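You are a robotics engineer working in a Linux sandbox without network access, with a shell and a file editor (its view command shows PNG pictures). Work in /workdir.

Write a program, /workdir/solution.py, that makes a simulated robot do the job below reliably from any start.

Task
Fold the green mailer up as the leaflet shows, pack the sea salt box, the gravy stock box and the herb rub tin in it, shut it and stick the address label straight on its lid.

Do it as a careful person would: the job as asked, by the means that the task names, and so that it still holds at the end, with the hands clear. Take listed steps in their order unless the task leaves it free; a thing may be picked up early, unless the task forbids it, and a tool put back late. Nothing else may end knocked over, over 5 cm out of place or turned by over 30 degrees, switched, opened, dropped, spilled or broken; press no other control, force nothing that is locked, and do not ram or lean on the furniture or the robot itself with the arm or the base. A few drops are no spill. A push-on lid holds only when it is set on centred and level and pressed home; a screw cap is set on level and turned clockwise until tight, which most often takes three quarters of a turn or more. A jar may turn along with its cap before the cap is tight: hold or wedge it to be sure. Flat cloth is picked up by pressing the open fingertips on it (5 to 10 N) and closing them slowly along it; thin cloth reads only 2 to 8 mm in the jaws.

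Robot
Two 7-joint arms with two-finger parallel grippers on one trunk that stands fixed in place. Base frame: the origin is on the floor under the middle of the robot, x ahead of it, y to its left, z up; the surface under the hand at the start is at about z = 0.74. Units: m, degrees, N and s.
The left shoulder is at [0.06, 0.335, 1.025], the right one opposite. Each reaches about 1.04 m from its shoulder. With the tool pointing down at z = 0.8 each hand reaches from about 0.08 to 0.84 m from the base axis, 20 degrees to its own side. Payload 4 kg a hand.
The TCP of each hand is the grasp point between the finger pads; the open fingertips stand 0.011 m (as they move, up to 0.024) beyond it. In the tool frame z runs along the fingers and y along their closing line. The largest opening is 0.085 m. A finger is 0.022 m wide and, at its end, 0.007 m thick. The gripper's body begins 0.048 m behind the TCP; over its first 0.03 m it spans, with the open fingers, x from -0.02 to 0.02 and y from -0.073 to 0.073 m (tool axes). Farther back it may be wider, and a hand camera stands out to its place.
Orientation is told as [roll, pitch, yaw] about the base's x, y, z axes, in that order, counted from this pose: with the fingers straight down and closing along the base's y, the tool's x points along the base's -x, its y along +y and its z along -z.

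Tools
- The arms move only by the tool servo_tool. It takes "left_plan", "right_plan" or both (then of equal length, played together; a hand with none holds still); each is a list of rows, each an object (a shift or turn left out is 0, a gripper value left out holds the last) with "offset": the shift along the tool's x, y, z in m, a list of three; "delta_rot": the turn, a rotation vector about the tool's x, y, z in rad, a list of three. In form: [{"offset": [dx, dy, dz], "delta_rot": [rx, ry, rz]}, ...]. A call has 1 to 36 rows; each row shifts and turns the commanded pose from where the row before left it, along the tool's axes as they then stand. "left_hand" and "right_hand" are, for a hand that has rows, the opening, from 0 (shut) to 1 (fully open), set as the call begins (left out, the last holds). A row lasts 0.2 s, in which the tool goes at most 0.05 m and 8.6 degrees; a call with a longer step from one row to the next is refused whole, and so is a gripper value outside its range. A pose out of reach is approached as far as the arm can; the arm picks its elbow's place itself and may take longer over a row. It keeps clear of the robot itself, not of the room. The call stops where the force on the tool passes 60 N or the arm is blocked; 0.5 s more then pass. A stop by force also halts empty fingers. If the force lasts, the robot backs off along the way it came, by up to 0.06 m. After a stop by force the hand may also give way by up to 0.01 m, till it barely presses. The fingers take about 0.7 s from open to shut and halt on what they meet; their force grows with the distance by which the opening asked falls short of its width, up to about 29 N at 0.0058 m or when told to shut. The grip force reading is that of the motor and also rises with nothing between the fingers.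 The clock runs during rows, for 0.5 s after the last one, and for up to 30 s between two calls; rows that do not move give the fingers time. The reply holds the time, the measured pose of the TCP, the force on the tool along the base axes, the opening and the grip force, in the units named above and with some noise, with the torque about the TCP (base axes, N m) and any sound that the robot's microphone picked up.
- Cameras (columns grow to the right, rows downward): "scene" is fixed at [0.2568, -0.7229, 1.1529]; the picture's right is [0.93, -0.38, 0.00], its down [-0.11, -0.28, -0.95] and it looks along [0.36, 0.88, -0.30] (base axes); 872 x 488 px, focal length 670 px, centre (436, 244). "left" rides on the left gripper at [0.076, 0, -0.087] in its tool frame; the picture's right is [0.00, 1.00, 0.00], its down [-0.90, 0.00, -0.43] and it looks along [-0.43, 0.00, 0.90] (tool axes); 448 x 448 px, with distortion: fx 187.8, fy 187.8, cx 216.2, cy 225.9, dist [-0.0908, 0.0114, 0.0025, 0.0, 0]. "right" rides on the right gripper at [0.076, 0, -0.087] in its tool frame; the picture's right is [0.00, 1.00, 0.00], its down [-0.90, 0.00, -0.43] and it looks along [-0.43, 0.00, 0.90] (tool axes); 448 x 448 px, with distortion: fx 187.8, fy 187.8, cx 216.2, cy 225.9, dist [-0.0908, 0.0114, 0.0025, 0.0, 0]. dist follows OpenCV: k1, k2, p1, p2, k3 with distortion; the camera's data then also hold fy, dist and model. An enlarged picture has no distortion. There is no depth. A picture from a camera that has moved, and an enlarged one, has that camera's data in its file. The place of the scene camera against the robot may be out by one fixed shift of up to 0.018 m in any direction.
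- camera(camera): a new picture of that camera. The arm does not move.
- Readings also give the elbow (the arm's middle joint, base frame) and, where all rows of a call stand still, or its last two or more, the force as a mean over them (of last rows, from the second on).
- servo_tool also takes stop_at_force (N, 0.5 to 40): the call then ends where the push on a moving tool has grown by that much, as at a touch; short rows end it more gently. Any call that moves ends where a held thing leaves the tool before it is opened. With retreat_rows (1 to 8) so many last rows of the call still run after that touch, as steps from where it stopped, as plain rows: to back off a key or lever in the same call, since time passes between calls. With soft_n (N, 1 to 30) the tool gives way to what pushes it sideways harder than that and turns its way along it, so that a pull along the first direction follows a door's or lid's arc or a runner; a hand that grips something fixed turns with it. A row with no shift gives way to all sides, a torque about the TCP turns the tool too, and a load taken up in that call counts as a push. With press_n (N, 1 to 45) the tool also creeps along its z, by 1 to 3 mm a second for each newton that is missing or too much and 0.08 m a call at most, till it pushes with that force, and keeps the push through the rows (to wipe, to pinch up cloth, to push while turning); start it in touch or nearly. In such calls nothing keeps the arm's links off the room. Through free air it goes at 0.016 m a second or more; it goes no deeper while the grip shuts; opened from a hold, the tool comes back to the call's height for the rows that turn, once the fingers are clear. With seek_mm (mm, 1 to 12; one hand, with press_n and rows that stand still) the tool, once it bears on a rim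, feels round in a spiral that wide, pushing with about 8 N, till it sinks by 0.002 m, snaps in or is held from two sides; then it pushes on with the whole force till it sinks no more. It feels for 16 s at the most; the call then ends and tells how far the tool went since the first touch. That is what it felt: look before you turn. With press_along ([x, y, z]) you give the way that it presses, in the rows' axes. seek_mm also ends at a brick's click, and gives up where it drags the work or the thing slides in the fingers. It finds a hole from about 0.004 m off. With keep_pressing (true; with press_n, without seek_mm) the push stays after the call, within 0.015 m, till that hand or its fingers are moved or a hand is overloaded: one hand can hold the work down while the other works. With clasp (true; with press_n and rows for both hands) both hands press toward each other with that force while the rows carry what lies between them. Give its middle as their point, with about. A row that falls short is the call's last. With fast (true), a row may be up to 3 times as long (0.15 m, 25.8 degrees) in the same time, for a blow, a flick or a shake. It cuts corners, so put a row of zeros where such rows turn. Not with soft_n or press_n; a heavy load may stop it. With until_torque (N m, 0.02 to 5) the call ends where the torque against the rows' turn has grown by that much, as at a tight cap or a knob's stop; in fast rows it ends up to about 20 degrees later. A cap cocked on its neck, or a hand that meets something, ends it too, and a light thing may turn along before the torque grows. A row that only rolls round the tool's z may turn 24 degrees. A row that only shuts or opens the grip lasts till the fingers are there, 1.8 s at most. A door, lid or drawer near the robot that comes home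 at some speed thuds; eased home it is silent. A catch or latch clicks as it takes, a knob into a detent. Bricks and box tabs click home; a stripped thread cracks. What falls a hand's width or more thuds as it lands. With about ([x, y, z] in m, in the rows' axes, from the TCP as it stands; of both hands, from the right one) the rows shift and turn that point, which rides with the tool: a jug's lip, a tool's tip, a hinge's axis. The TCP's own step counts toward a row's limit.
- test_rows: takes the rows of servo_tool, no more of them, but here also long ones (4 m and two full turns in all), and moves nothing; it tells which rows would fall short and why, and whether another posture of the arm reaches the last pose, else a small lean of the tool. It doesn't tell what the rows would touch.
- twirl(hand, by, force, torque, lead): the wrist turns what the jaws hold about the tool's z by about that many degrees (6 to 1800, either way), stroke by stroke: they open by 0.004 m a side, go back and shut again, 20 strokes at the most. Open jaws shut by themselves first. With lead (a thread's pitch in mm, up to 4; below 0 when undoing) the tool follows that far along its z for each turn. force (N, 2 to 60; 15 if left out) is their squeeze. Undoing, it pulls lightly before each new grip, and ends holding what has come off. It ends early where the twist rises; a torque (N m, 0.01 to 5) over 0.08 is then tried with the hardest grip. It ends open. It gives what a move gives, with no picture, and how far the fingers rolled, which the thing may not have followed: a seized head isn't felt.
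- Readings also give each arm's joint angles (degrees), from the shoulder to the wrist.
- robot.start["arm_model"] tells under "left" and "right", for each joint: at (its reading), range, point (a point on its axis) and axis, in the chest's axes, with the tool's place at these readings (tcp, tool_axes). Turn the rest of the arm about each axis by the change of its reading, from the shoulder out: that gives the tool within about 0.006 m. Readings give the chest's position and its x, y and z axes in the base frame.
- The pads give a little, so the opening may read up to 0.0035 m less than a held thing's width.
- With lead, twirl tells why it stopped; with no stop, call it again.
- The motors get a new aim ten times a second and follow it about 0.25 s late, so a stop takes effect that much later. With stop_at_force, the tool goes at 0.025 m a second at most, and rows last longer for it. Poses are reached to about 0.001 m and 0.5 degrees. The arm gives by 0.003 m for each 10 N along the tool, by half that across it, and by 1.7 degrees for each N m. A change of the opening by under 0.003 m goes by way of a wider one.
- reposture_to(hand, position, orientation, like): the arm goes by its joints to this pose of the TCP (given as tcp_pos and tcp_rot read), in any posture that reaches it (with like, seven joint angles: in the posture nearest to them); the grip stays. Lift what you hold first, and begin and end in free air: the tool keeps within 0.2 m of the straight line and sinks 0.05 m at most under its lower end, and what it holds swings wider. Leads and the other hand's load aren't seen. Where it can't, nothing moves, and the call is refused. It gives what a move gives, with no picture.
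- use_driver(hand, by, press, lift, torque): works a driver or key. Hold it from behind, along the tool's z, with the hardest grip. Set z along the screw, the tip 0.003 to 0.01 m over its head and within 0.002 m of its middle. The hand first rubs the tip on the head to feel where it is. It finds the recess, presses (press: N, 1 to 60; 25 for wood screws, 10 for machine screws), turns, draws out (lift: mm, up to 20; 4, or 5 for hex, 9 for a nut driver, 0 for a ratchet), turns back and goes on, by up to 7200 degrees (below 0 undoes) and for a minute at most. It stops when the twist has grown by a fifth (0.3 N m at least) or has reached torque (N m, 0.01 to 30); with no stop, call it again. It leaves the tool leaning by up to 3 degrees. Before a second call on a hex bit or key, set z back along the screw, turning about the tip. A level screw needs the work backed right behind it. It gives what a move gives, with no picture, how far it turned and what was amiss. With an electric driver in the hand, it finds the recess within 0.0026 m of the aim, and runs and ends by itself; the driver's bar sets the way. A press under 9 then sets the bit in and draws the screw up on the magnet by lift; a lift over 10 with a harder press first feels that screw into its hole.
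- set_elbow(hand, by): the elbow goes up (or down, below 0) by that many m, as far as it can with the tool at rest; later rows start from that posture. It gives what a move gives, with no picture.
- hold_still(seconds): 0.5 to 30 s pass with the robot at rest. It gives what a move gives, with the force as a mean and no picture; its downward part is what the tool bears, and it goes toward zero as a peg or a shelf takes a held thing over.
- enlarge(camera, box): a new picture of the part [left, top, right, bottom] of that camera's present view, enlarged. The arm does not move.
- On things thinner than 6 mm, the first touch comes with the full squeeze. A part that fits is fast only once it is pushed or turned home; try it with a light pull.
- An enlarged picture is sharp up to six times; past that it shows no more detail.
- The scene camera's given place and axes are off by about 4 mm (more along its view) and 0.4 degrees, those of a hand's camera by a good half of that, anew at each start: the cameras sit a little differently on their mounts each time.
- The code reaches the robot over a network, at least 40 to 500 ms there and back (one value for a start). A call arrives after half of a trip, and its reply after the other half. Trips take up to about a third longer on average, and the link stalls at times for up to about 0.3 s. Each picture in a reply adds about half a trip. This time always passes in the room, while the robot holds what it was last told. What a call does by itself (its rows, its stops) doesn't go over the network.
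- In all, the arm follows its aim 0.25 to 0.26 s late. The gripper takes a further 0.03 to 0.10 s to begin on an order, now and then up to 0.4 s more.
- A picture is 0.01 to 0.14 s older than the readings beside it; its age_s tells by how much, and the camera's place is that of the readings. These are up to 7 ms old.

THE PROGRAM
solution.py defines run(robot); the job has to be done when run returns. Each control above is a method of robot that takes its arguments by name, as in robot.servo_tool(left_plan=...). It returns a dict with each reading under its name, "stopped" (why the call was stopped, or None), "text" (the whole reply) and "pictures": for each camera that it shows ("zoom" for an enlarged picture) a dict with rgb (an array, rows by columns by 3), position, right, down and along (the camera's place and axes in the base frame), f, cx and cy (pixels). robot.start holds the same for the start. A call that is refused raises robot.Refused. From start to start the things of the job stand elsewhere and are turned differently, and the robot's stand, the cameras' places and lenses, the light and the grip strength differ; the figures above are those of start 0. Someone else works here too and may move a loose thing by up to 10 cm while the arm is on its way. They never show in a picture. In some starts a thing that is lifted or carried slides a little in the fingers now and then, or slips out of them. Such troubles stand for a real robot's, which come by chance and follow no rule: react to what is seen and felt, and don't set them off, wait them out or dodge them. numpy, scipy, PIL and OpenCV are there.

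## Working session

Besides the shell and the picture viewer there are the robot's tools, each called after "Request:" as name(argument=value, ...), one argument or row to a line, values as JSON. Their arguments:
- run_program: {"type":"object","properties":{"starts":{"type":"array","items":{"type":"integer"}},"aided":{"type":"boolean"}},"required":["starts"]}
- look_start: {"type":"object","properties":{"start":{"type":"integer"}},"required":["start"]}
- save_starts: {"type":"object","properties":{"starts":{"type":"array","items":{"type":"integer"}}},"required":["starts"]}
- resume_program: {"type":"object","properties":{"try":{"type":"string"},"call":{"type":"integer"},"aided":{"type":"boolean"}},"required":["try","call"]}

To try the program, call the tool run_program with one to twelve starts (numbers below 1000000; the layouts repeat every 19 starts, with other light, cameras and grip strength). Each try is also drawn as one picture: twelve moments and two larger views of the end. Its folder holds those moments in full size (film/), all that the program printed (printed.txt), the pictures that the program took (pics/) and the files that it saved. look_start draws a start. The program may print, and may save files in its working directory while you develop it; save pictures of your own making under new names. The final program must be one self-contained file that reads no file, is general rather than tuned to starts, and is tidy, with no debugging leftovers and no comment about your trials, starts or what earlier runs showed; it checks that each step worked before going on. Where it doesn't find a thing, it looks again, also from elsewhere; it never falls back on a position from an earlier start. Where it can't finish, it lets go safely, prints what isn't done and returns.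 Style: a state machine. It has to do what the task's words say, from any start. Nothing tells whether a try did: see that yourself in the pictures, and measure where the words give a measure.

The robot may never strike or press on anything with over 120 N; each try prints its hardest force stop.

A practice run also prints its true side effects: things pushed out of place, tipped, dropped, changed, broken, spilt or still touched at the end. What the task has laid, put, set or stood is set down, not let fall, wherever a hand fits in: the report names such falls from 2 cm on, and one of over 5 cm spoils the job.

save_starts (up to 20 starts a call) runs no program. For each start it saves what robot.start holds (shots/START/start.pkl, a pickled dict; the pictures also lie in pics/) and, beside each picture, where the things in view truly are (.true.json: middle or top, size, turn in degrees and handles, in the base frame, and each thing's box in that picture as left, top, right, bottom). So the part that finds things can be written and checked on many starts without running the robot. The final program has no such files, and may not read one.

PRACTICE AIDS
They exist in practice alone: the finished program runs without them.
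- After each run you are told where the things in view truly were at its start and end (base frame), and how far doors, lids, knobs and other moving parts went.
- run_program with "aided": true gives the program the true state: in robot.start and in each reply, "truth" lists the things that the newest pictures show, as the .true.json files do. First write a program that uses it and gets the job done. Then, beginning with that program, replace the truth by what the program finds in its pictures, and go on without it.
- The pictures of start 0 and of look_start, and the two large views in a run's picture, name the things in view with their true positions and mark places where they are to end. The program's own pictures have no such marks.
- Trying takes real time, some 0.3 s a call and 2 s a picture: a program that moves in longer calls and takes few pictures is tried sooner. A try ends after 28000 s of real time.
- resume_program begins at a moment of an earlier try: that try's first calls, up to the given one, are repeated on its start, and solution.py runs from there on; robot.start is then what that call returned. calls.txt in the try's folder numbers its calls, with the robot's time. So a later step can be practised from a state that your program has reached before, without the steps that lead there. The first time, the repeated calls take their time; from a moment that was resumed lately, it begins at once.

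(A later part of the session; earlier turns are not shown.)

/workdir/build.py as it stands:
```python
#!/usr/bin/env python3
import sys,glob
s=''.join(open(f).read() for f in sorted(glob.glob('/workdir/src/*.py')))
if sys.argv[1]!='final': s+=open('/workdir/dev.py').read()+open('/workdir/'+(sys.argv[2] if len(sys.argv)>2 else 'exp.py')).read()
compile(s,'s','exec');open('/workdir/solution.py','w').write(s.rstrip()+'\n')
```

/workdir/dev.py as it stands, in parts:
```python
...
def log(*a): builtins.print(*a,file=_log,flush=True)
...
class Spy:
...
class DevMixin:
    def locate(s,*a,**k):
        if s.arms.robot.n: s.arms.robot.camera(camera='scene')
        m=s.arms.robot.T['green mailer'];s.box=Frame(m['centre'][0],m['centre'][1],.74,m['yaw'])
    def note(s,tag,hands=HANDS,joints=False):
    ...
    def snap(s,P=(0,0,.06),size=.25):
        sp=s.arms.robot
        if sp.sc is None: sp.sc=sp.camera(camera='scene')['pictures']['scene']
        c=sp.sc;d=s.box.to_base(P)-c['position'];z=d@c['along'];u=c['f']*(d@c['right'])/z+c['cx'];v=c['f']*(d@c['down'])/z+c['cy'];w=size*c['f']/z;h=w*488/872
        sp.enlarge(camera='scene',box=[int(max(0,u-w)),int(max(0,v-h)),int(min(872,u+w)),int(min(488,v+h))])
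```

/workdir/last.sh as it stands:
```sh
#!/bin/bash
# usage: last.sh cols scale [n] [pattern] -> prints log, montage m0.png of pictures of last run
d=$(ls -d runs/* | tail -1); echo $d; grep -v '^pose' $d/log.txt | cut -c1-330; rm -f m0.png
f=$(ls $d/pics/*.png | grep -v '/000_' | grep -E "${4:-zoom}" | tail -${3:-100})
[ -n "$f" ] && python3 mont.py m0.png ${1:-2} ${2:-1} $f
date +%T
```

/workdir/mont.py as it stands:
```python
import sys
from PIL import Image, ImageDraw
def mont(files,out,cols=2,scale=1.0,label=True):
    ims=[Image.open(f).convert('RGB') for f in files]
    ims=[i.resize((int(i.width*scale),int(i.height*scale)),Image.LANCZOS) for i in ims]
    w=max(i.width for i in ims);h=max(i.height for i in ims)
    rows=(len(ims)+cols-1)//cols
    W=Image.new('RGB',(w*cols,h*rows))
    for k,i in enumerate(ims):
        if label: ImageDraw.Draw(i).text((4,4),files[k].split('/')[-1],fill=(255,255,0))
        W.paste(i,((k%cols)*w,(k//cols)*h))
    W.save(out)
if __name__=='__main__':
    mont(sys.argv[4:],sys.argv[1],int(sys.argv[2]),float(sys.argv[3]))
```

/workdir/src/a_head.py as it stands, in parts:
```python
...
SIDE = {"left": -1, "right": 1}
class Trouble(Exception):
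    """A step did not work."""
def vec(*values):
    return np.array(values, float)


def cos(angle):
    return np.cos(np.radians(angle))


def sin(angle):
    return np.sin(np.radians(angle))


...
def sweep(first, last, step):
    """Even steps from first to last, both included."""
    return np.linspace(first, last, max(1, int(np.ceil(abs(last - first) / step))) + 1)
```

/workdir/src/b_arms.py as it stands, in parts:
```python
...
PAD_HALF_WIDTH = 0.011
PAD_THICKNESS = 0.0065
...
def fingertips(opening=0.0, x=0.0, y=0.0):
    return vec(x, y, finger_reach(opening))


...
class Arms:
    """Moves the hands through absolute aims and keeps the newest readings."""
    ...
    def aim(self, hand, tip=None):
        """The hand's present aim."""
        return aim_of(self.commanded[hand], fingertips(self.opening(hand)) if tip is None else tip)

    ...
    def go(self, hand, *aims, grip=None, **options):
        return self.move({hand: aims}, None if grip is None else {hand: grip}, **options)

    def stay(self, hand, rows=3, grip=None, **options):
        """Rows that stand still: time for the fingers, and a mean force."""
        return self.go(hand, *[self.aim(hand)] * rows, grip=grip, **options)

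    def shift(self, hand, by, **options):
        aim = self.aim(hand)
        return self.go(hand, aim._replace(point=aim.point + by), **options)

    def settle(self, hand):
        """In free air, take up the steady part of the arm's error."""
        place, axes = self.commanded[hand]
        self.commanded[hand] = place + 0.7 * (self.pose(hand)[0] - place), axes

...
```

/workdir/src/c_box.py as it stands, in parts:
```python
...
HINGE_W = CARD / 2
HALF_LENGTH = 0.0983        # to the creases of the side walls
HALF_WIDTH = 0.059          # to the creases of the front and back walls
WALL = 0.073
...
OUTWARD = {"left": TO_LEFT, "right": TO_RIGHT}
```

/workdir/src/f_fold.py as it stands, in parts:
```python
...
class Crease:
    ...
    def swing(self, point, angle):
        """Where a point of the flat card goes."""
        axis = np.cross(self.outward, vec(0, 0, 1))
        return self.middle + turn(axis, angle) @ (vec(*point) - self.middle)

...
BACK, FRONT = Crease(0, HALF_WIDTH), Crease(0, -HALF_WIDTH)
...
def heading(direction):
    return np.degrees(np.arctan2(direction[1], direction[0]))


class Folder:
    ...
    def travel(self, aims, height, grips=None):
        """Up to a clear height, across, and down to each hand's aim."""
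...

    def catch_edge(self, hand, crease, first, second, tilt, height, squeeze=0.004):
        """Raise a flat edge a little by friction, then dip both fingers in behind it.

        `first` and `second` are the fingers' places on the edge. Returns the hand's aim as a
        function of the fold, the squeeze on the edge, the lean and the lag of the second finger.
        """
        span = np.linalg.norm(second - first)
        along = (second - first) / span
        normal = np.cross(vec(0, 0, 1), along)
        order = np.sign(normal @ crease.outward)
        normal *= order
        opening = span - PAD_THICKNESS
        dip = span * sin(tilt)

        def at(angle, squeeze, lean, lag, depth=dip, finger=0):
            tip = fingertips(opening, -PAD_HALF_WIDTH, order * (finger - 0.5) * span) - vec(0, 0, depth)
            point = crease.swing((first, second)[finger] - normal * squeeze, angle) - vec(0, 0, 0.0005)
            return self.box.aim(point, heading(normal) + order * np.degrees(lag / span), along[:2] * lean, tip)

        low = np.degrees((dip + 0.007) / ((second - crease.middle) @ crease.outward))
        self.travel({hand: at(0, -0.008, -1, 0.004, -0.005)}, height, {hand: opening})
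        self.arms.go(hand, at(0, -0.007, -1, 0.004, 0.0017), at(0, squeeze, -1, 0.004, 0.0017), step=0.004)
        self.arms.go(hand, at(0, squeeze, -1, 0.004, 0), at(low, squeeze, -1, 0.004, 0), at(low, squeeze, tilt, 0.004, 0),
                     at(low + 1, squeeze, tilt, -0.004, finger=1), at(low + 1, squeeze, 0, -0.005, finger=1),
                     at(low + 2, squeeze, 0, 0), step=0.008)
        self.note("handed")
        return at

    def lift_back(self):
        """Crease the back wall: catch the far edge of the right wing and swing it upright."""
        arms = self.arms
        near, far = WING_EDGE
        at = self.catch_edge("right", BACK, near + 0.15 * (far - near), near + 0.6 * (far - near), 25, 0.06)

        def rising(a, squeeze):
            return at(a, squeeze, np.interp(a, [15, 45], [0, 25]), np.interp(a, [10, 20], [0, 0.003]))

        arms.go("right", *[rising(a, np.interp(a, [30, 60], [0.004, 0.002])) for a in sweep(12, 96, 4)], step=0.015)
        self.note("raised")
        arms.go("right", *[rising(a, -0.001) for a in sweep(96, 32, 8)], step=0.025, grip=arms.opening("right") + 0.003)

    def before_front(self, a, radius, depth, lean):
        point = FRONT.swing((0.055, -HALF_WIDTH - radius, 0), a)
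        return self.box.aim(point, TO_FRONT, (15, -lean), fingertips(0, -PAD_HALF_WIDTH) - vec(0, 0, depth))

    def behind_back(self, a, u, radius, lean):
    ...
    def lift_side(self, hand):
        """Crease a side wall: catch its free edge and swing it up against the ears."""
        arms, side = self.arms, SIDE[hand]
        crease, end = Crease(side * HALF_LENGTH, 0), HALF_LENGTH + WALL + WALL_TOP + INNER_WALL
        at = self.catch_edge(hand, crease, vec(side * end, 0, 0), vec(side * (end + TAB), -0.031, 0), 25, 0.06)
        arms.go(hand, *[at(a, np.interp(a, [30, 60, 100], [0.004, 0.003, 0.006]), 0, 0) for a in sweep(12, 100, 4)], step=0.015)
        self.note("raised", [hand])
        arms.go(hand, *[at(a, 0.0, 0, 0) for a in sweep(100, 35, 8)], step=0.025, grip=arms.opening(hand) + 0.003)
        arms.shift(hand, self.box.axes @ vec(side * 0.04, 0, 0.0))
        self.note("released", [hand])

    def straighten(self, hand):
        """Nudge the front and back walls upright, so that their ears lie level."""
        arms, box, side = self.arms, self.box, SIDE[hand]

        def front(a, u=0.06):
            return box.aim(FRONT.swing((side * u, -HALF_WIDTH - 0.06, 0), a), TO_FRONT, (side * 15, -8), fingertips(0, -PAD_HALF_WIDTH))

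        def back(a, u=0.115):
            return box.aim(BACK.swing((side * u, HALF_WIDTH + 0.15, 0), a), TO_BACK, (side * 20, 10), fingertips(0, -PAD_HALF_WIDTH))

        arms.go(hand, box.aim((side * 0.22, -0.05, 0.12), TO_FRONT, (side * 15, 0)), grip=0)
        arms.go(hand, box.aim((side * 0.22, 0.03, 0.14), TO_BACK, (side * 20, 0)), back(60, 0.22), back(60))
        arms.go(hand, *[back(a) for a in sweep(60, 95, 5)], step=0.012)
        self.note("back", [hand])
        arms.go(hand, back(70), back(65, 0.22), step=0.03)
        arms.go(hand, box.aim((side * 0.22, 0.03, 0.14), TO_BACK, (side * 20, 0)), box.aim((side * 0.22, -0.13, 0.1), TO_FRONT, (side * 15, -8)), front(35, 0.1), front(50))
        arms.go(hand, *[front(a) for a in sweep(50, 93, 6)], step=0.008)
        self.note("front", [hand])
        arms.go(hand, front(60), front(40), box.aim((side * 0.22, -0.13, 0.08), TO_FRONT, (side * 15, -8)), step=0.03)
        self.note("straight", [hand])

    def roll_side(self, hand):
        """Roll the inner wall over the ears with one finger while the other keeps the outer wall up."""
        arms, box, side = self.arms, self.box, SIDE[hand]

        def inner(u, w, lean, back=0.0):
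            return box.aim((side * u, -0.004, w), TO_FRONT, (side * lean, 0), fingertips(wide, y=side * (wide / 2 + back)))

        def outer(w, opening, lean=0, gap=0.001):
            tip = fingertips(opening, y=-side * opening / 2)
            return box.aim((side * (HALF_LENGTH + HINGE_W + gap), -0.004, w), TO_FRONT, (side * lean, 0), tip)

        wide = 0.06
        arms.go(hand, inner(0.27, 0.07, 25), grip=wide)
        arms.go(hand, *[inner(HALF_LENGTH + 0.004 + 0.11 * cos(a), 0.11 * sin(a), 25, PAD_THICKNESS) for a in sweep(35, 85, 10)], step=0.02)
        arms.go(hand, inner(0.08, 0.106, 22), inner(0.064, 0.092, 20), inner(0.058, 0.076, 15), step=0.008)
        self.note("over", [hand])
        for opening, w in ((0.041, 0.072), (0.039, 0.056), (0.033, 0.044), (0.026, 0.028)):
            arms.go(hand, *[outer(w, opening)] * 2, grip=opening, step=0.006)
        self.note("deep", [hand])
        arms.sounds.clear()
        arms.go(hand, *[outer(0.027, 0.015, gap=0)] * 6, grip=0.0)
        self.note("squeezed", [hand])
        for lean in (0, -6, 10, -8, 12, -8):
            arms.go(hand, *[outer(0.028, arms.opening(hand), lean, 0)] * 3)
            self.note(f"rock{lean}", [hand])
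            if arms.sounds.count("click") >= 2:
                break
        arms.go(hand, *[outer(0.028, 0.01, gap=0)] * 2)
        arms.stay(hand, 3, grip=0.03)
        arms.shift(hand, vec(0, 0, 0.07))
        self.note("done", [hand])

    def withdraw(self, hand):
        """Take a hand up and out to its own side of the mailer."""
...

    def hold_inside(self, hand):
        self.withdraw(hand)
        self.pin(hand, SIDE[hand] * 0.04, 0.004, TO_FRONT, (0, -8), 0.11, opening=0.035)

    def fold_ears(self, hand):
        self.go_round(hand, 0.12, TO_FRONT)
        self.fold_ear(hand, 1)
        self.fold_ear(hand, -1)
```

```bash
cd /workdir && ./last.sh 2 1
```

```text
runs/040_start4
handed #12 t34 l[-42,-28,6] F[-4.7,-4.3,21.8] o41 r[118,240,13] F[1.2,4.8,-1.4] o24 box[0,0,1] y0 t0 B=5 L=4 rw=4
raised #14 t39 l[-41,-28,6] F[-5.7,-2.8,23.1] o41 r[110,54,161] F[0.8,0.5,0.2] o24 box[1,0,1] y0 t0 B=92 L=8 rw=8
raised #25 t64 l[-40,9,6] F[-2.6,-1.2,19.6] o41 r[53,-87,56] F[0.8,-3.5,0.8] o0 box[1,4,1] y1 t0 B=36 F=70
dwelt #37 t84 r[56,-12,31] F[0.8,-6.1,15.9] o0 box[0,3,1] y1 t0 B=36 F=152 lfe=-38 rfe=-38
set #40 t88 l[-207,2,7] F[-0.3,-1.1,24.1] o78 r[56,-122,81] F[-0.8,0.0,-0.6] o0 box[0,3,2] y1 t0 B~36 F=86 lfe=-17 rfe=-17
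dwelt #49 t111 r[21,11,31] F[6.4,1.4,21.6] o0 box[0,-1,1] y0 t0 B=155 F=73 L=-4 lbe=-49 lfe=-17 rbe=-49 rfe~-17
set #52 t116 l[-207,2,7] F[0.9,-2.5,24.9] o78 r[40,190,73] F[-0.2,0.2,0.4] o0 box[0,-1,2] y0 t0 B=87 F~73 lbe=-24 lfe=-17 rbe=-24 rfe~-17
pushed #57 t129 r[52,39,16] F[-0.4,-1.7,0.8] o0 box[0,0,2] y0 t0 B=77 F~73 lbe=-24 lfe~-17 rbe=164 rfe=-17
folded #60 t133 r[192,15,64] F[-0.3,0.7,-0.8] o0 box[0,0,2] y0 t0 B~77 F~73 lbe=-24 lfe=-17 rbe=85 rfe~-17
pushed #63 t140 r[57,-43,18] F[-0.2,0.5,0.9] o0 box[0,0,2] y0 t0 B~77 F=74 lbe=-24 lfe=-17 rbe=85 rfe=166
folded #66 t144 r[191,-23,67] F[0.2,0.6,0.0] o0 box[0,0,2] y0 t0 B~77 F~74 lbe=-24 lfe=-17 rbe=85 rfe=86
held #76 t158 l[-240,-20,121] F[0.6,0.8,-0.6] o81 r[42,13,4] F[3.5,-3.6,21.4] o36 box[0,0,1] y0 t0 B=77 F=74 lbe~-24 lfe~-17 rbe=85 rfe=86
pushed #80 t168 l[-52,40,16] F[0.7,-0.5,1.6] o0 box[-1,0,1] y0 t0 B=75 F=74 lbe=165 lfe=-17 rbe=85 rfe=86
folded #83 t172 l[-188,20,67] F[-1.0,-0.5,-0.7] o0 box[-1,0,1] y0 t0 B=75 F=74 lbe=86 lfe~-17 rbe=85 rfe=86
pushed #86 t179 l[-55,-42,15] F[1.0,1.5,0.6] o0 box[-1,0,1] y0 t0 B=75 F=78 lbe=86 lfe=169 rbe=85 rfe=86
folded #89 t183 l[-186,-23,67] F[-0.4,-0.7,0.5] o0 box[-1,1,1] y0 t0 B=75 F=78 lbe=86 lfe=91 rbe=85 rfe=86
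back #94 t195 l[-114,57,149] F[-0.7,0.9,-0.1] o0 box[0,0,1] y0 t0 B=92 F=78 L=4 lbe=86 lfe~91 rbe=85 rfe=86 lw=5
front #98 t207 l[-60,-69,59] F[-0.2,-0.8,1.3] o0 box[0,0,1] y0 t0 B=89 F=92 lbe=86 lfe=91 rbe=85 rfe=86
straight #100 t210 l[-220,-131,80] F[-0.3,-0.5,-0.5] o0 box[0,0,1] y0 t0 B=89 F=86 lbe=86 lfe=91 rbe=85 rfe=86
handed #106 t220 l[-260,-14,8] F[-3.7,-1.7,0.4] o25 r[42,13,4] F[3.0,-2.1,21.4] o36 box[0,0,1] y0 t0 B=89 F=86 lbe=86 lfe~91 rbe=85 rfe=86 lo=4 lt=4 li=4
raised #108 t226 l[-87,-15,130] F[-1.4,1.1,-0.2] o25 box[0,0,1] y0 t0 B=88 F=86 lbe=90 lfe=91 rbe=85 rfe=86 lo=90 lt=14 li=12
released #111 t230 l[-275,-15,72] F[0.1,-1.5,0.6] o28 box[0,0,1] y0 t0 B=88 F=86 lbe=86 lfe=91 rbe=85 rfe=86 lo~43
over #116 t238 l[-88,-2,68] F[-1.2,1.1,1.6] o61 box[0,0,1] y0 t0 B=87 F=86 lbe=90 lfe=91 rbe=85 rfe=86 lo=90 lt=79 li=12
deep #121 t244 l[-88,-3,26] F[2.8,-0.6,3.5] o27 box[0,0,1] y0 t0 B=87 F=86 lbe=90 lfe=90 rbe=85 rfe=86 lo=90 lt=99 li=62
squeezed #123 t246 l[-92,-3,28] F[-0.5,-1.6,8.0] o16 box[0,0,1] y0 t0 B=87 F=86 lbe=90 lfe=90 rbe=85 rfe=86 lo=89 lt=75 li=97
rock0 #125 t247 l[-95,-3,28] F[-1.9,-2.5,5.3] o9 box[0,0,1] y0 t0 B=87 F=86 lbe=90 lfe=90 rbe=85 rfe=86 lo=90 lt=70 li=110
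rock-6 #127 t249 l[-96,-3,28] F[-1.5,-3.0,8.4] o12 box[0,1,2] y0 t0 B=87 F=86 lbe=90 lfe=90 rbe=85 rfe=86 lo=90 lt=77 li=103
rock10 #129 t250 l[-94,-2,28] F[5.5,2.6,1.0] o14 box[0,1,1] y0 t0 B=86 F=86 lbe=90 lfe=90 rbe=85 rfe=86 lo=90 lt=66 li=114
   >> 130 heard: click, click
rock-8 #131 t252 l[-97,-3,27] F[-6.5,-2.3,4.6] o13 box[-1,1,2] y0 t0 B=86 F=86 lbe=90 lfe=90 rbe=85 rfe=86 lo=90 lt=89 li=91
done #135 t256 l[-94,0,97] F[-0.6,-0.1,0.1] o30 box[-1,1,1] y0 t0 B=86 F=86 lbe=90 lfe=90 rbe=85 rfe=86 lo=90 lt=81 li=98
held #145 t267 l[-33,17,4] F[-0.5,-5.9,19.9] o36 r[247,-9,111] F[0.6,0.1,-0.4] o39 box[0,0,1] y0 t0 B=86 F=86 lbe=90 lfe=90 rbe=84 rfe=86 lo=90 lt=81 li=98
handed #150 t282 l[-33,17,4] F[-0.0,-3.5,20.4] o36 r[259,-15,10] F[2.6,-1.1,-0.2] o25 box[0,1,1] y0 t0 B=86 F=86 lbe=90 lfe=90 rbe=84 rfe~86 lo=90 lt=81 li=98 ro=4 rt=6 ri=6
raised #152 t288 r[88,-14,132] F[1.1,-0.1,-0.2] o25 box[0,1,1] y0 t0 B=86 F=86 lbe=90 lfe=90 rbe~84 rfe=90 lo=90 lt=81 li=98 ro=90 rt=12 ri=11
released #155 t291 r[276,-14,73] F[-0.1,1.0,0.1] o28 box[0,1,1] y0 t0 B=86 F=86 lbe=90 lfe=90 rbe=85 rfe=86 lo=90 lt=81 li=98 ro~43
over #160 t305 r[88,-2,72] F[0.4,-0.2,3.6] o63 box[-1,0,1] y0 t0 B=86 F=86 lbe=90 lfe=90 rbe=88 rfe=88 lo=90 lt=81 li=98 ro=82 rt=71 ri=10
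deep #165 t311 r[89,-1,38] F[5.6,1.1,16.6] o35 box[-1,1,1] y0 t0 B=86 F=86 lbe=90 lfe=90 rbe=90 rfe=93 lo=90 lt=81 li=98 ro=90 rt=97 ri=12
squeezed #167 t313 r[90,-1,36] F[0.0,3.4,17.1] o35 box[-1,0,1] y0 t0 B=86 F=86 lbe=90 lfe=90 rbe=90 rfe=91 lo=90 lt=81 li=98 ro=90 rt=98 ri=13
rock0 #169 t314 r[90,-1,36] F[12.6,0.8,16.9] o35 box[-1,0,1] y0 t0 B=86 F=86 lbe=90 lfe=90 rbe=91 rfe=93 lo=90 lt=81 li=98 ro=90 rt=98 ri=13
rock-6 #171 t315 r[90,-1,36] F[18.6,-2.6,21.8] o35 box[-1,1,1] y0 t0 B=86 F=86 lbe=90 lfe=90 rbe=91 rfe=92 lo=90 lt=81 li=98 ro=90 rt=99 ri=15
rock10 #173 t317 r[89,-1,37] F[9.7,0.5,14.0] o35 box[-2,1,1] y0 t0 B=86 F=86 lbe=90 lfe=90 rbe=90 rfe=90 lo=90 lt=81 li=98 ro=90 rt=97 ri=5
rock-8 #175 t319 r[91,-1,35] F[16.6,-0.5,20.4] o35 box[-2,1,1] y0 t0 B=86 F=86 lbe=90 lfe=90 rbe=92 rfe=93 lo=90 lt=81 li=98 ro=90 rt=98 ri=16
rock12 #177 t321 r[89,-1,37] F[12.0,2.8,10.7] o35 box[-2,1,1] y0 t0 B=86 F=86 lbe=90 lfe=90 rbe=91 rfe=91 lo=90 lt=81 li=98 ro=90 rt=95 ri=7
rock-8 #179 t323 r[91,-1,36] F[17.6,-1.5,21.7] o35 box[-2,1,1] y0 t0 B=86 F=86 lbe=90 lfe=90 rbe=95 rfe=95 lo=90 lt=81 li=98 ro=91 rt=97 ri=18
   >> 182 stopped in row 2 (right hand): the held thing left the tool; the commanded pose is now the measured one
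done #185 t329 r[94,-7,76] F[1.3,-1.3,2.9] o32 box[-2,1,1] y0 t0 B=86 F=86 lbe=90 lfe=90 rbe=89 rfe=89 lo=90 lt=81 li=98 ro=87 rt=68
end #189 t335 l[-239,-20,110] F[-0.9,-0.6,0.1] o39 r[237,-21,89] F[0.3,0.9,0.0] o35 box[-2,1,1] y0 t0 B~86 F~86 lbe=90 lfe=90 rbe=85 rfe=86 lo=90 lt=81 li=98 ro=51 rt=57
18:09:52
```

```bash
cd /workdir
python3 - <<'E'
s=open('src/f_fold.py').read()
old=s[s.index("        arms.go(hand, *[at(a, 0.0, 0, 0) for a in sweep(100, 35, 8)]"):s.index("    def straighten")]
s=s.replace(old,'''
        def on_top(a, radius, lean):
            """The fingers on the inner wall, which is bent over the top crease by that angle."""
            u, w = vec(HALF_LENGTH, WALL + HINGE_W) + radius * vec(-sin(a), cos(a)) + HINGE_W * vec(cos(a), sin(a))
            return self.box.aim((side * u, -0.015, w), OUTWARD[hand], (side * lean, 0), fingertips(arms.opening(hand), -PAD_HALF_WIDTH))

        arms.go(hand, on_top(8, 0.06, 15), *[on_top(a, np.interp(a, [20, 50], [0.05, 0.042]), 30) for a in sweep(20, 115, 12)], step=0.012)
        self.note("creased", [hand])
        arms.go(hand, on_top(80, 0.05, 30), on_top(45, 0.06, 30), on_top(0, 0.065, 30), on_top(-45, 0.09, 20), on_top(-65, 0.13, 10),
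                grip=arms.opening(hand) + 0.003, step=0.025)
        self.note("released", [hand])

''')
old=s[s.index("    def straighten"):s.index("    def roll_side")]
s=s.replace(old,'''    def straighten_back(self, hand):
        """Nudge the back wall upright by the lid's wing, so that its ears lie level."""
        arms, box, side = self.arms, self.box, SIDE[hand]

        def at(a, u=0.115):
            return box.aim(BACK.swing((side * u, HALF_WIDTH + 0.15, 0), a), OUTWARD[hand], (side * 20, 25), fingertips(0, y=side * PAD_THICKNESS))

        arms.go(hand, box.aim((side * 0.23, 0, 0.12), OUTWARD[hand], (side * 20, 0)), at(60, 0.23), at(60), grip=0)
        arms.go(hand, *[at(a) for a in sweep(60, 95, 5)], step=0.015)
        self.note("back", [hand])
        arms.go(hand, at(70), at(65, 0.23), box.aim((side * 0.26, 0, 0.1), OUTWARD[hand]))

''')
old=s[s.index("        def inner(u, w, lean"):s.index("        def outer(w")]
s=s.replace(old,'')
old=s[s.index("        wide = 0.06\n"):s.index('        self.note("deep"')]
s=s.replace(old,'''        arms.go(hand, outer(0.1, 0.055, 20, 0.15), outer(0.066, 0.055, 40, 0.1), grip=0.055)
        arms.go(hand, outer(0.062, 0.055, 40, 0.05), outer(0.06, 0.055, 40), step=0.012)
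        self.note("up", [hand])
        for w, opening, lean in ((0.056, 0.055, 22), (0.05, 0.045, 10), (0.044, 0.035, 0), (0.028, 0.026, 0)):
            arms.go(hand, *[outer(w, opening, lean)] * 2, grip=opening, step=0.006)
            self.note(f"{w}", [hand])
''').replace('        self.note("deep", [hand])\n','')
s=s.replace("for lean in (0, -6, 10, -8, 12, -8):","for lean in (0, -9, 10, -10, 12, -12):")
old=s[s.index("    def hold_inside"):s.index("    def fold_ears")]
s=s.replace(old,'''    def hold_front(self, hand):
        """Pinch the front wall, bring it upright and bear down on it."""
        arms, box = self.arms, self.box

        def at(v, w):
            return box.aim((SIDE[hand] * 0.052, v, w), OUTWARD[hand])

        arms.go(hand, box.aim((SIDE[hand] * 0.22, -0.07, 0.11), OUTWARD[hand]), at(-0.071, 0.1), grip=0.05)
        arms.settle(hand)
        arms.go(hand, at(-0.07, 0.05), at(-HALF_WIDTH, 0.047), step=0.015)
        arms.stay(hand, 3, grip=0.0)
        arms.shift(hand, vec(0, 0, -0.003))
        self.note("holding")

''')
open('src/f_fold.py','w').write(s)
E
grep -n -A0 " " runs/040_start4/calls.txt | sed -n '74,84p'
cat > exp.py <<'E'
class D(DevMixin,Folder): pass
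def run(robot):
    d=D(Arms(Spy(robot)));a=d.arms;sp=a.robot;sp.camera(camera='scene');d.locate()
    try:
        d.hold_front('right');d.locate()
        d.fold_ears('left');d.locate();d.straighten_back('left');d.locate();d.lift_side('left');d.locate();d.roll_side('left');d.snap(size=.17)
        a.stay('right',2,grip=.03);d.withdraw('right');d.withdraw('left');d.locate();d.hold_front('left');d.locate()
        d.lift_side('right');d.locate();d.roll_side('right');a.stay('left',2,grip=.03);d.withdraw('right');d.withdraw('left');d.snap(size=.17);d.note('end')
    except Trouble as e: log('TROUBLE',e);d.snap();d.note('end',joints=True)
E
./build.py dev
```

```text
74:74 142.3 s servo_tool
75:75 143.5 s servo_tool
76:76 143.6 s camera
77:77 147.8 s servo_tool
78:78 147.9 s camera
79:79 151.5 s servo_tool
80:80 152.3 s servo_tool
81:81 154.8 s servo_tool
82:82 156.1 s servo_tool
83:83 156.9 s servo_tool
84:84 157.7 s servo_tool
```

Request:
resume_program(
  try="runs/040_start4",
  call=78,
  aided=true,
)

```text
start 4: the program ran to its end; ended at 336 s after 128 calls; force stops 0; side effects: none; picture: runs/041_start4/film.png
truly, at the start (base frame, m): green mailer middle [0.52, 0.013, 0.741], turned -88.0 degrees; sea salt box middle [0.458, 0.334, 0.749], turned -66.0 degrees; green mailer inside top [0.524, 0.013, 0.743], turned -88.0 degrees; gravy stock box middle [0.584, 0.317, 0.748], turned -162.0 degrees; herb rub tin middle [0.677, 0.42, 0.749], turned -176.0 degrees; address label middle [0.627, -0.317, 0.815], turned -104.0 degrees; green mailer right wall top middle [0.527, -0.162, 0.741], turned to 0.0 degrees (shut 90.0, open 0.0); green mailer right outer wall middle [0.526, -0.122, 0.741], turned to -0.0 degrees (shut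 90.0, open 0.0); green mailer right inner wall middle [0.529, -0.201, 0.741], turned to 0.0 degrees (shut 90.0, open 0.0); green mailer right front ear middle [0.431, -0.112, 0.741], turned to -0.0 degrees (shut 90.0, open 0.0); green mailer right back ear middle [0.619, -0.104, 0.741], turned to 0.0 degrees (shut 90.0, open 0.0); label feeder middle [0.663, -0.326, 0.777], turned -104.0 degrees; green mailer front wall middle [0.425, 0.009, 0.741], turned to -0.0 degrees (shut 90.0, open 0.0); green mailer back wall middle [0.616, 0.017, 0.741], turned to -0.0 degrees (shut 90.0, open 0.0); green mailer right lid wing middle [0.714, -0.093, 0.741], turned to 0.0 degrees (shut 90.0, open 0.0); green mailer left inner wall middle [0.511, 0.227, 0.741], turned to 0.0 degrees (shut 90.0, open 0.0)
truly, at the end (base frame, m): green mailer middle [0.453, -0.002, 0.741], turned -88.0 degrees; sea salt box middle [0.458, 0.334, 0.749], turned -66.0 degrees; green mailer inside top [0.457, -0.002, 0.743], turned -88.0 degrees; gravy stock box middle [0.584, 0.317, 0.748], turned -162.0 degrees; herb rub tin middle [0.677, 0.42, 0.749], turned -176.0 degrees; address label middle [0.627, -0.317, 0.815], turned -104.0 degrees; green mailer left inner wall middle [0.446, 0.212, 0.743], turned to 0.6 degrees (shut 90.0, open 0.0); green mailer right inner wall middle [0.46, -0.216, 0.743], turned to 1.0 degrees (shut 90.0, open 0.0); green mailer left wall top middle [0.447, 0.173, 0.742], turned to 0.5 degrees (shut 90.0, open 0.0); green mailer right wall top middle [0.459, -0.177, 0.742], turned to 0.9 degrees (shut 90.0, open 0.0); green mailer left lid wing middle [0.53, 0.115, 0.87], turned to 1.2 degrees (shut 90.0, open 0.0); green mailer right lid wing middle [0.538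, -0.114, 0.87], turned to 0.1 degrees (shut 90.0, open 0.0); green mailer left outer wall middle [0.449, 0.133, 0.742], turned to 0.5 degrees (shut 90.0, open 0.0); green mailer right outer wall middle [0.458, -0.137, 0.742], turned to 0.3 degrees (shut 90.0, open 0.0); green mailer left front ear middle [0.415, 0.092, 0.778], turned to 88.1 degrees (shut 90.0, open 0.0); green mailer right front ear middle [0.422, -0.1, 0.778], turned to 86.4 degrees (shut 90.0, open 0.0)
truly, parts that move: green mailer right wall top turns from 90 (shut) to 0 (open) degrees: 0 at the start, 0 to 1 on the way, 0.9 at the end; green mailer right outer wall turns from 90 (shut) to 0 (open) degrees: -0 at the start, -0 to 1.3 on the way, 0.3 at the end; green mailer right inner wall turns from 90 (shut) to 0 (open) degrees: 0 at the start, 0 to 1.1 on the way, 1 at the end; green mailer right front ear turns from 90 (shut) to 0 (open) degrees: -0 at the start, -38.3 to 166.6 on the way, 86.4 at the end; green mailer right back ear turns from 90 (shut) to 0 (open) degrees: 0 at the start, -48.7 to 164.2 on the way, 84.7 at the end; green mailer front wall turns from 90 (shut) to 0 (open) degrees: -0 at the start, -0 to 151.8 on the way, 86.4 at the end; green mailer back wall turns from 90 (shut) to 0 (open) degrees: -0 at the start, -0 to 154.6 on the way, 79.8 at the end; green mailer right lid wing turns from 90 (shut) to 0 (open) degrees: 0 at the start, 0 to 7.9 on the way, 0.1 at the end
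```

```bash
cd /workdir && ./last.sh 2 1
```

```text
runs/041_start4
holding #8 t162 l[-239,-20,122] F[0.0,0.4,-0.5] o81 r[56,-58,47] F[0.6,-0.3,6.3] o3 box[0,1,2] y0 t0 B=77 F=90 lfe=-17 rbe=85 rfe=86
pushed #13 t172 l[-53,40,18] F[-3.8,-1.9,4.7] o0 box[3,1,2] y-1 t0 B=71 F=90 lbe=160 rbe=85 rfe=86
folded #16 t176 l[-191,17,68] F[0.0,0.0,-0.9] o0 box[1,-1,2] y0 t0 B~71 F=90 lbe=82 lfe=-11 rbe=85 rfe=86
pushed #19 t182 l[-56,-42,18] F[-0.2,0.5,0.8] o0 box[1,-1,2] y0 t0 B=71 F=90 lbe=82 lfe=170 rbe=85 rfe=86
folded #22 t186 l[-189,-22,69] F[0.2,0.9,0.1] o0 box[1,-1,2] y0 t0 B=71 F=90 lbe=82 lfe=88 rbe=85 rfe=86
back #26 t193 l[-114,53,149] F[-0.5,0.9,0.5] o0 box[-1,0,2] y0 t1 B=92 F=90 L=3 lbe=82 lfe~88 rbe=85 rfe=86 lw=3
handed #33 t204 l[-257,-15,11] F[-0.6,-0.3,0.2] o25 r[57,-59,47] F[0.6,-0.1,5.1] o3 box[1,0,2] y0 t0 B=87 F=90 lbe~82 lfe~88 rbe=85 rfe=86
raised #35 t209 l[-86,-18,134] F[-0.5,-0.4,-0.3] o25 box[1,0,2] y0 t0 B=87 F=90 lbe=82 lfe=88 rbe=85 rfe=86
creased #37 t213 l[-68,-17,54] F[-0.2,-0.5,-0.1] o25 box[1,0,2] y0 t0 B=87 F=90 lbe=82 lfe=88 rbe=85 rfe=86
released #39 t216 l[-225,-16,129] F[-0.2,0.3,0.4] o28 box[1,0,2] y0 t0 B=87 F=90 lbe~82 lfe=88 rbe=85 rfe=86
up #43 t222 l[-79,-5,78] F[-1.2,-0.2,-0.2] o55 box[0,0,1] y0 t0 B=87 F=90 lbe=82 lfe=88 rbe=85 rfe=86
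0.056 #45 t224 l[-75,-5,68] F[-0.1,0.7,-0.1] o55 box[0,0,1] y0 t0 B=87 F=90 lbe=82 lfe=88 rbe=85 rfe=86
0.05 #47 t225 l[-78,-5,55] F[-0.7,-0.4,0.1] o45 box[0,0,2] y0 t0 B=87 F=90 lbe=82 lfe=88 rbe=85 rfe=86
0.044 #49 t227 l[-82,-5,45] F[-1.1,-0.2,1.1] o35 box[0,0,1] y0 t0 B=87 F=90 lbe=82 lfe=88 rbe=85 rfe=86
0.028 #51 t228 l[-87,-5,30] F[-0.3,-0.8,0.1] o26 box[0,0,2] y0 t0 B=87 F=90 lbe=82 lfe=88 rbe=85 rfe=86
squeezed #53 t230 l[-94,-5,29] F[-2.7,-0.2,-1.0] o3 box[0,0,1] y0 t0 B=87 F=90 lbe=82 lfe=91 rbe=85 rfe=86
rock0 #55 t231 l[-97,-4,29] F[1.6,-0.7,-2.0] o3 box[-1,1,2] y0 t0 B=86 F=90 lbe=82 lfe=89 rbe=85 rfe=86
rock-9 #57 t233 l[-98,-3,32] F[-2.5,-0.3,3.1] o6 box[-1,1,3] y0 t1 B=85 F=90 lbe=82 lfe=89 rbe=85 rfe=86
rock10 #59 t235 l[-96,-4,28] F[6.9,-0.5,0.0] o7 box[-2,1,2] y0 t0 B=85 F=90 lbe=82 lfe=89 rbe=85 rfe=86
rock-10 #61 t236 l[-97,-4,31] F[-5.1,-0.7,4.5] o6 box[-1,1,3] y0 t1 B=84 F=90 lbe=82 lfe=90 rbe=85 rfe=86
rock12 #63 t238 l[-95,-4,29] F[6.6,0.7,-0.1] o8 box[-2,1,2] y0 t0 B=84 F=90 lbe=82 lfe=89 rbe=85 rfe=86
rock-12 #65 t240 l[-96,-4,31] F[-6.0,-1.4,5.2] o6 box[-1,1,3] y0 t1 B=83 F=90 lbe=82 lfe=91 rbe=85 rfe=86
done #69 t244 l[-97,-5,104] F[-0.7,0.4,-0.1] o30 box[-1,0,2] y0 t0 B=83 F=90 lbe=82 lfe=88 rbe=85 rfe=86
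holding #80 t266 l[-49,-57,46] F[1.3,-1.1,3.0] o3 r[245,-20,111] F[0.0,0.2,0.4] o33 box[-1,1,2] y0 t0 B=82 F=90 lbe=82 lfe=88 rbe~85 rfe=86
handed #86 t281 l[-48,-58,47] F[-0.2,-0.4,4.4] o3 r[261,-16,10] F[-0.5,-0.7,-0.7] o25 box[0,1,2] y0 t0 B=82 F=90 lbe=82 lfe=88 rbe~85 rfe=86
raised #88 t286 r[90,-16,132] F[0.2,0.5,0.2] o25 box[0,1,2] y0 t0 B=82 F=90 lbe=82 lfe=88 rbe=85 rfe=86
creased #90 t289 r[71,-16,53] F[0.2,-0.4,-0.6] o25 box[0,1,2] y0 t0 B=82 F=90 lbe=82 lfe=88 rbe=85 rfe=86
released #92 t293 r[231,-16,126] F[1.2,0.3,-0.2] o28 box[0,1,2] y0 t0 B=82 F=90 lbe=82 lfe=88 rbe~85 rfe=86
up #97 t304 r[83,-6,78] F[-0.2,-1.2,-0.4] o55 box[0,0,2] y0 t0 B=82 F=90 lbe=82 lfe=88 rbe=84 rfe=86
0.056 #99 t306 r[78,-5,67] F[-0.3,0.7,0.0] o55 box[0,0,2] y0 t0 B=82 F=90 lbe=82 lfe=88 rbe=84 rfe=86
0.05 #101 t307 r[82,-5,55] F[-1.3,1.2,-0.1] o45 box[0,0,2] y0 t0 B=82 F=90 lbe=82 lfe=88 rbe=84 rfe=86
0.044 #103 t308 r[88,-4,44] F[-0.1,0.3,-0.3] o35 box[0,0,2] y0 t0 B=81 F=90 lbe=82 lfe=88 rbe=84 rfe=86
0.028 #105 t310 r[91,-5,27] F[0.6,0.1,-0.7] o26 box[0,0,1] y0 t0 B=81 F=90 lbe=82 lfe=88 rbe=84 rfe=86
squeezed #107 t312 r[96,-4,26] F[-3.0,0.2,0.1] o3 box[0,-1,1] y0 t0 B=81 F=90 lbe=82 lfe=88 rbe=85 rfe=89
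rock0 #109 t313 r[99,-5,27] F[-5.3,-0.2,1.1] o3 box[3,-1,2] y0 t0 B=81 F=90 lbe=82 lfe=88 rbe=85 rfe=88
rock-9 #111 t315 r[100,-4,29] F[-1.1,0.1,4.4] o6 box[3,-1,3] y0 t1 B=81 F=90 lbe=82 lfe=88 rbe=85 rfe=88
rock10 #113 t316 r[100,-6,26] F[-7.4,0.5,-6.1] o8 box[5,-1,2] y0 t0 B=81 F=90 lbe=82 lfe=88 rbe=85 rfe=87
rock-10 #115 t318 r[99,-5,29] F[2.0,-0.2,3.0] o6 box[3,0,3] y0 t1 B=80 F=90 lbe=82 lfe=88 rbe=85 rfe=90
rock12 #117 t320 r[100,-5,27] F[-8.6,-0.5,-4.8] o9 box[5,-1,2] y0 t0 B=80 F=90 lbe=82 lfe=88 rbe=85 rfe=87
rock-12 #119 t322 r[99,-5,30] F[2.0,0.6,4.6] o8 box[3,0,3] y0 t1 B=80 F=90 lbe=82 lfe=88 rbe=85 rfe=90
done #123 t327 r[98,-3,102] F[-0.1,0.1,-0.7] o30 box[2,-1,2] y0 t0 B=80 F=90 lbe=82 lfe=88 rbe=85 rfe=86
end #128 t336 l[-241,-16,100] F[-0.4,-0.4,0.0] o33 r[243,-19,111] F[-0.5,-0.4,-1.2] o33 box[1,-1,1] y0 t0 B~80 F~86 lbe=82 lfe=88 rbe=85 rfe=86
18:26:45
```

```bash
cd /workdir
python3 - <<'E'
s=open('src/f_fold.py').read()
old=s[s.index("        def at(angle, squeeze, lean, lag"):s.index("    def lift_back")]
s=s.replace(old,'''        def at(angle, squeeze, lean, lag, depth=dip, finger=0):
            tip = fingertips(opening, -PAD_HALF_WIDTH, order * (finger - 0.5) * span) - vec(0, 0, depth)
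            point = crease.swing((first, second)[finger] - normal * squeeze, angle) - vec(0, 0, 0.0005)
            return self.box.aim(point, heading(normal) + order * np.degrees(lag / span), along[:2] * lean, tip)

        def push():
            return self.arms.force(hand) @ self.box.axes @ normal

        arms = self.arms
        low = np.degrees((dip + 0.007) / ((second - crease.middle) @ crease.outward))
        self.travel({hand: at(0, -0.008, -1, 0.004, -0.005)}, height, {hand: opening})
        for force in (5.5, 7, 8):
            squeeze = 0.004
            arms.go(hand, at(0, -0.007, -1, 0.004, 0.0017), at(0, squeeze, -1, 0.004, 0.0017),
                    *[at(0, squeeze, -1, 0.004, 0.0003)] * 4, step=0.004)
            for _ in range(4):
                self.note(f"pushed {squeeze:.4f}")
                if push() > force - 1 or squeeze > 0.013:
                    break
                squeeze += min(0.004, (force - push()) / 1400)
                arms.go(hand, *[at(0, squeeze, -1, 0.004, 0.0003)] * 4)
            arms.go(hand, at(low, squeeze, -1, 0.004, 0), at(low, squeeze, tilt, 0.004, 0),
                    at(low + 1, squeeze, tilt, -0.004, finger=1), at(low + 1, squeeze, 0, -0.005, finger=1),
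                    *[at(low + 2, squeeze, 0, 0)] * 4, step=0.008)
            self.note("handed")
            if push() > 1.5:
                return at, squeeze
            arms.go(hand, at(low + 2, -0.01, 0, 0), at(0, -0.01, -1, 0.004, -0.005), step=0.015, grip=opening)
        raise Trouble("the card's edge could not be caught")

''')
s=s.replace("tilt, height, squeeze=0.004):","tilt, height):")
s=s.replace("at = self.catch_edge(","at, squeeze = self.catch_edge(")
s=s.replace("np.interp(a, [30, 60], [0.004, 0.002])","np.interp(a, [25, 60], [squeeze, 0.002])")
s=s.replace("np.interp(a, [30, 60, 100], [0.004, 0.003, 0.006])","np.interp(a, [20, 55, 100], [squeeze, 0.003, 0.006])")
s=s.replace('''        arms.stay(hand, 3, grip=0.0)
        arms.shift(hand, vec(0, 0, -0.003))
''','''        arms.stay(hand, 3, grip=0.0)
        arms.shift(hand, vec(0, 0, -0.007), step=0.004)
''')
s=s.replace('''        self.note("squeezed", [hand])
''','''        self.note("squeezed", [hand])
        if not 0.007 < arms.opening(hand) < 0.021:
            raise Trouble("the inner wall did not roll in")
''')
open('src/f_fold.py','w').write(s)
E
./build.py dev
```

```text
(no output)
```

Request:
resume_program(
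  try="runs/040_start4",
  call=78,
  aided=true,
)

```text
start 4: the program ran to its end; ended at 328 s after 114 calls; force stops 0; side effects: none; picture: runs/042_start4/film.png
truly, at the start (base frame, m): green mailer middle [0.52, 0.013, 0.741], turned -88.0 degrees; sea salt box middle [0.458, 0.334, 0.749], turned -66.0 degrees; green mailer inside top [0.524, 0.013, 0.743], turned -88.0 degrees; gravy stock box middle [0.584, 0.317, 0.748], turned -162.0 degrees; herb rub tin middle [0.677, 0.42, 0.749], turned -176.0 degrees; address label middle [0.627, -0.317, 0.815], turned -104.0 degrees; green mailer right wall top middle [0.527, -0.162, 0.741], turned to 0.0 degrees (shut 90.0, open 0.0); green mailer right outer wall middle [0.526, -0.122, 0.741], turned to -0.0 degrees (shut 90.0, open 0.0); green mailer right inner wall middle [0.529, -0.201, 0.741], turned to 0.0 degrees (shut 90.0, open 0.0); green mailer right front ear middle [0.431, -0.112, 0.741], turned to -0.0 degrees (shut 90.0, open 0.0); green mailer right back ear middle [0.619, -0.104, 0.741], turned to 0.0 degrees (shut 90.0, open 0.0); label feeder middle [0.663, -0.326, 0.777], turned -104.0 degrees; green mailer front wall middle [0.425, 0.009, 0.741], turned to -0.0 degrees (shut 90.0, open 0.0); green mailer back wall middle [0.616, 0.017, 0.741], turned to -0.0 degrees (shut 90.0, open 0.0); green mailer right lid wing middle [0.714, -0.093, 0.741], turned to 0.0 degrees (shut 90.0, open 0.0); green mailer left inner wall middle [0.511, 0.227, 0.741], turned to 0.0 degrees (shut 90.0, open 0.0)
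truly, at the end (base frame, m): green mailer middle [0.453, -0.003, 0.741], turned -88.0 degrees; sea salt box middle [0.458, 0.334, 0.749], turned -66.0 degrees; green mailer inside top [0.457, -0.002, 0.743], turned -88.0 degrees; gravy stock box middle [0.584, 0.317, 0.748], turned -162.0 degrees; herb rub tin middle [0.677, 0.42, 0.749], turned -176.0 degrees; address label middle [0.627, -0.317, 0.815], turned -104.0 degrees; green mailer left lid wing middle [0.518, 0.114, 0.871], turned to 1.2 degrees (shut 90.0, open 0.0); green mailer right lid wing middle [0.526, -0.114, 0.871], turned to 0.1 degrees (shut 90.0, open 0.0); green mailer left wall top middle [0.449, 0.093, 0.816], turned to 72.4 degrees (shut 90.0, open 0.0); green mailer right wall top middle [0.456, -0.098, 0.815], turned to 80.8 degrees (shut 90.0, open 0.0); green mailer left outer wall middle [0.449, 0.096, 0.778], turned to 89.8 degrees (shut 90.0, open 0.0); green mailer left front ear middle [0.417, 0.091, 0.777], turned to 89.6 degrees (shut 90.0, open 0.0); green mailer right outer wall middle [0.456, -0.101, 0.778], turned to 89.7 degrees (shut 90.0, open 0.0); green mailer left inner wall middle [0.45, 0.089, 0.781], turned to 106.8 degrees (shut 90.0, open 0.0); green mailer right inner wall middle [0.456, -0.094, 0.78], turned to 98.5 degrees (shut 90.0, open 0.0); green mailer left back ear middle [0.485, 0.094, 0.779], turned to 89.5 degrees (shut 90.0, open 0.0)
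truly, parts that move: green mailer right wall top turns from 90 (shut) to 0 (open) degrees: 0 at the start, 0 to 94.2 on the way, 80.8 at the end; green mailer right outer wall turns from 90 (shut) to 0 (open) degrees: -0 at the start, -0 to 90.4 on the way, 89.7 at the end; green mailer right inner wall turns from 90 (shut) to 0 (open) degrees: 0 at the start, 0 to 110.8 on the way, 98.5 at the end; green mailer right front ear turns from 90 (shut) to 0 (open) degrees: -0 at the start, -0 to 90 on the way, 89.5 at the end; green mailer right back ear turns from 90 (shut) to 0 (open) degrees: 0 at the start, 0 to 90 on the way, 89.5 at the end; green mailer front wall turns from 90 (shut) to 0 (open) degrees: -0 at the start, -0 to 90.8 on the way, 90.1 at the end; green mailer back wall turns from 90 (shut) to 0 (open) degrees: -0 at the start, -0 to 92.3 on the way, 85 at the end; green mailer right lid wing turns from 90 (shut) to 0 (open) degrees: 0 at the start, 0 to 0.1 on the way, 0.1 at the end
```

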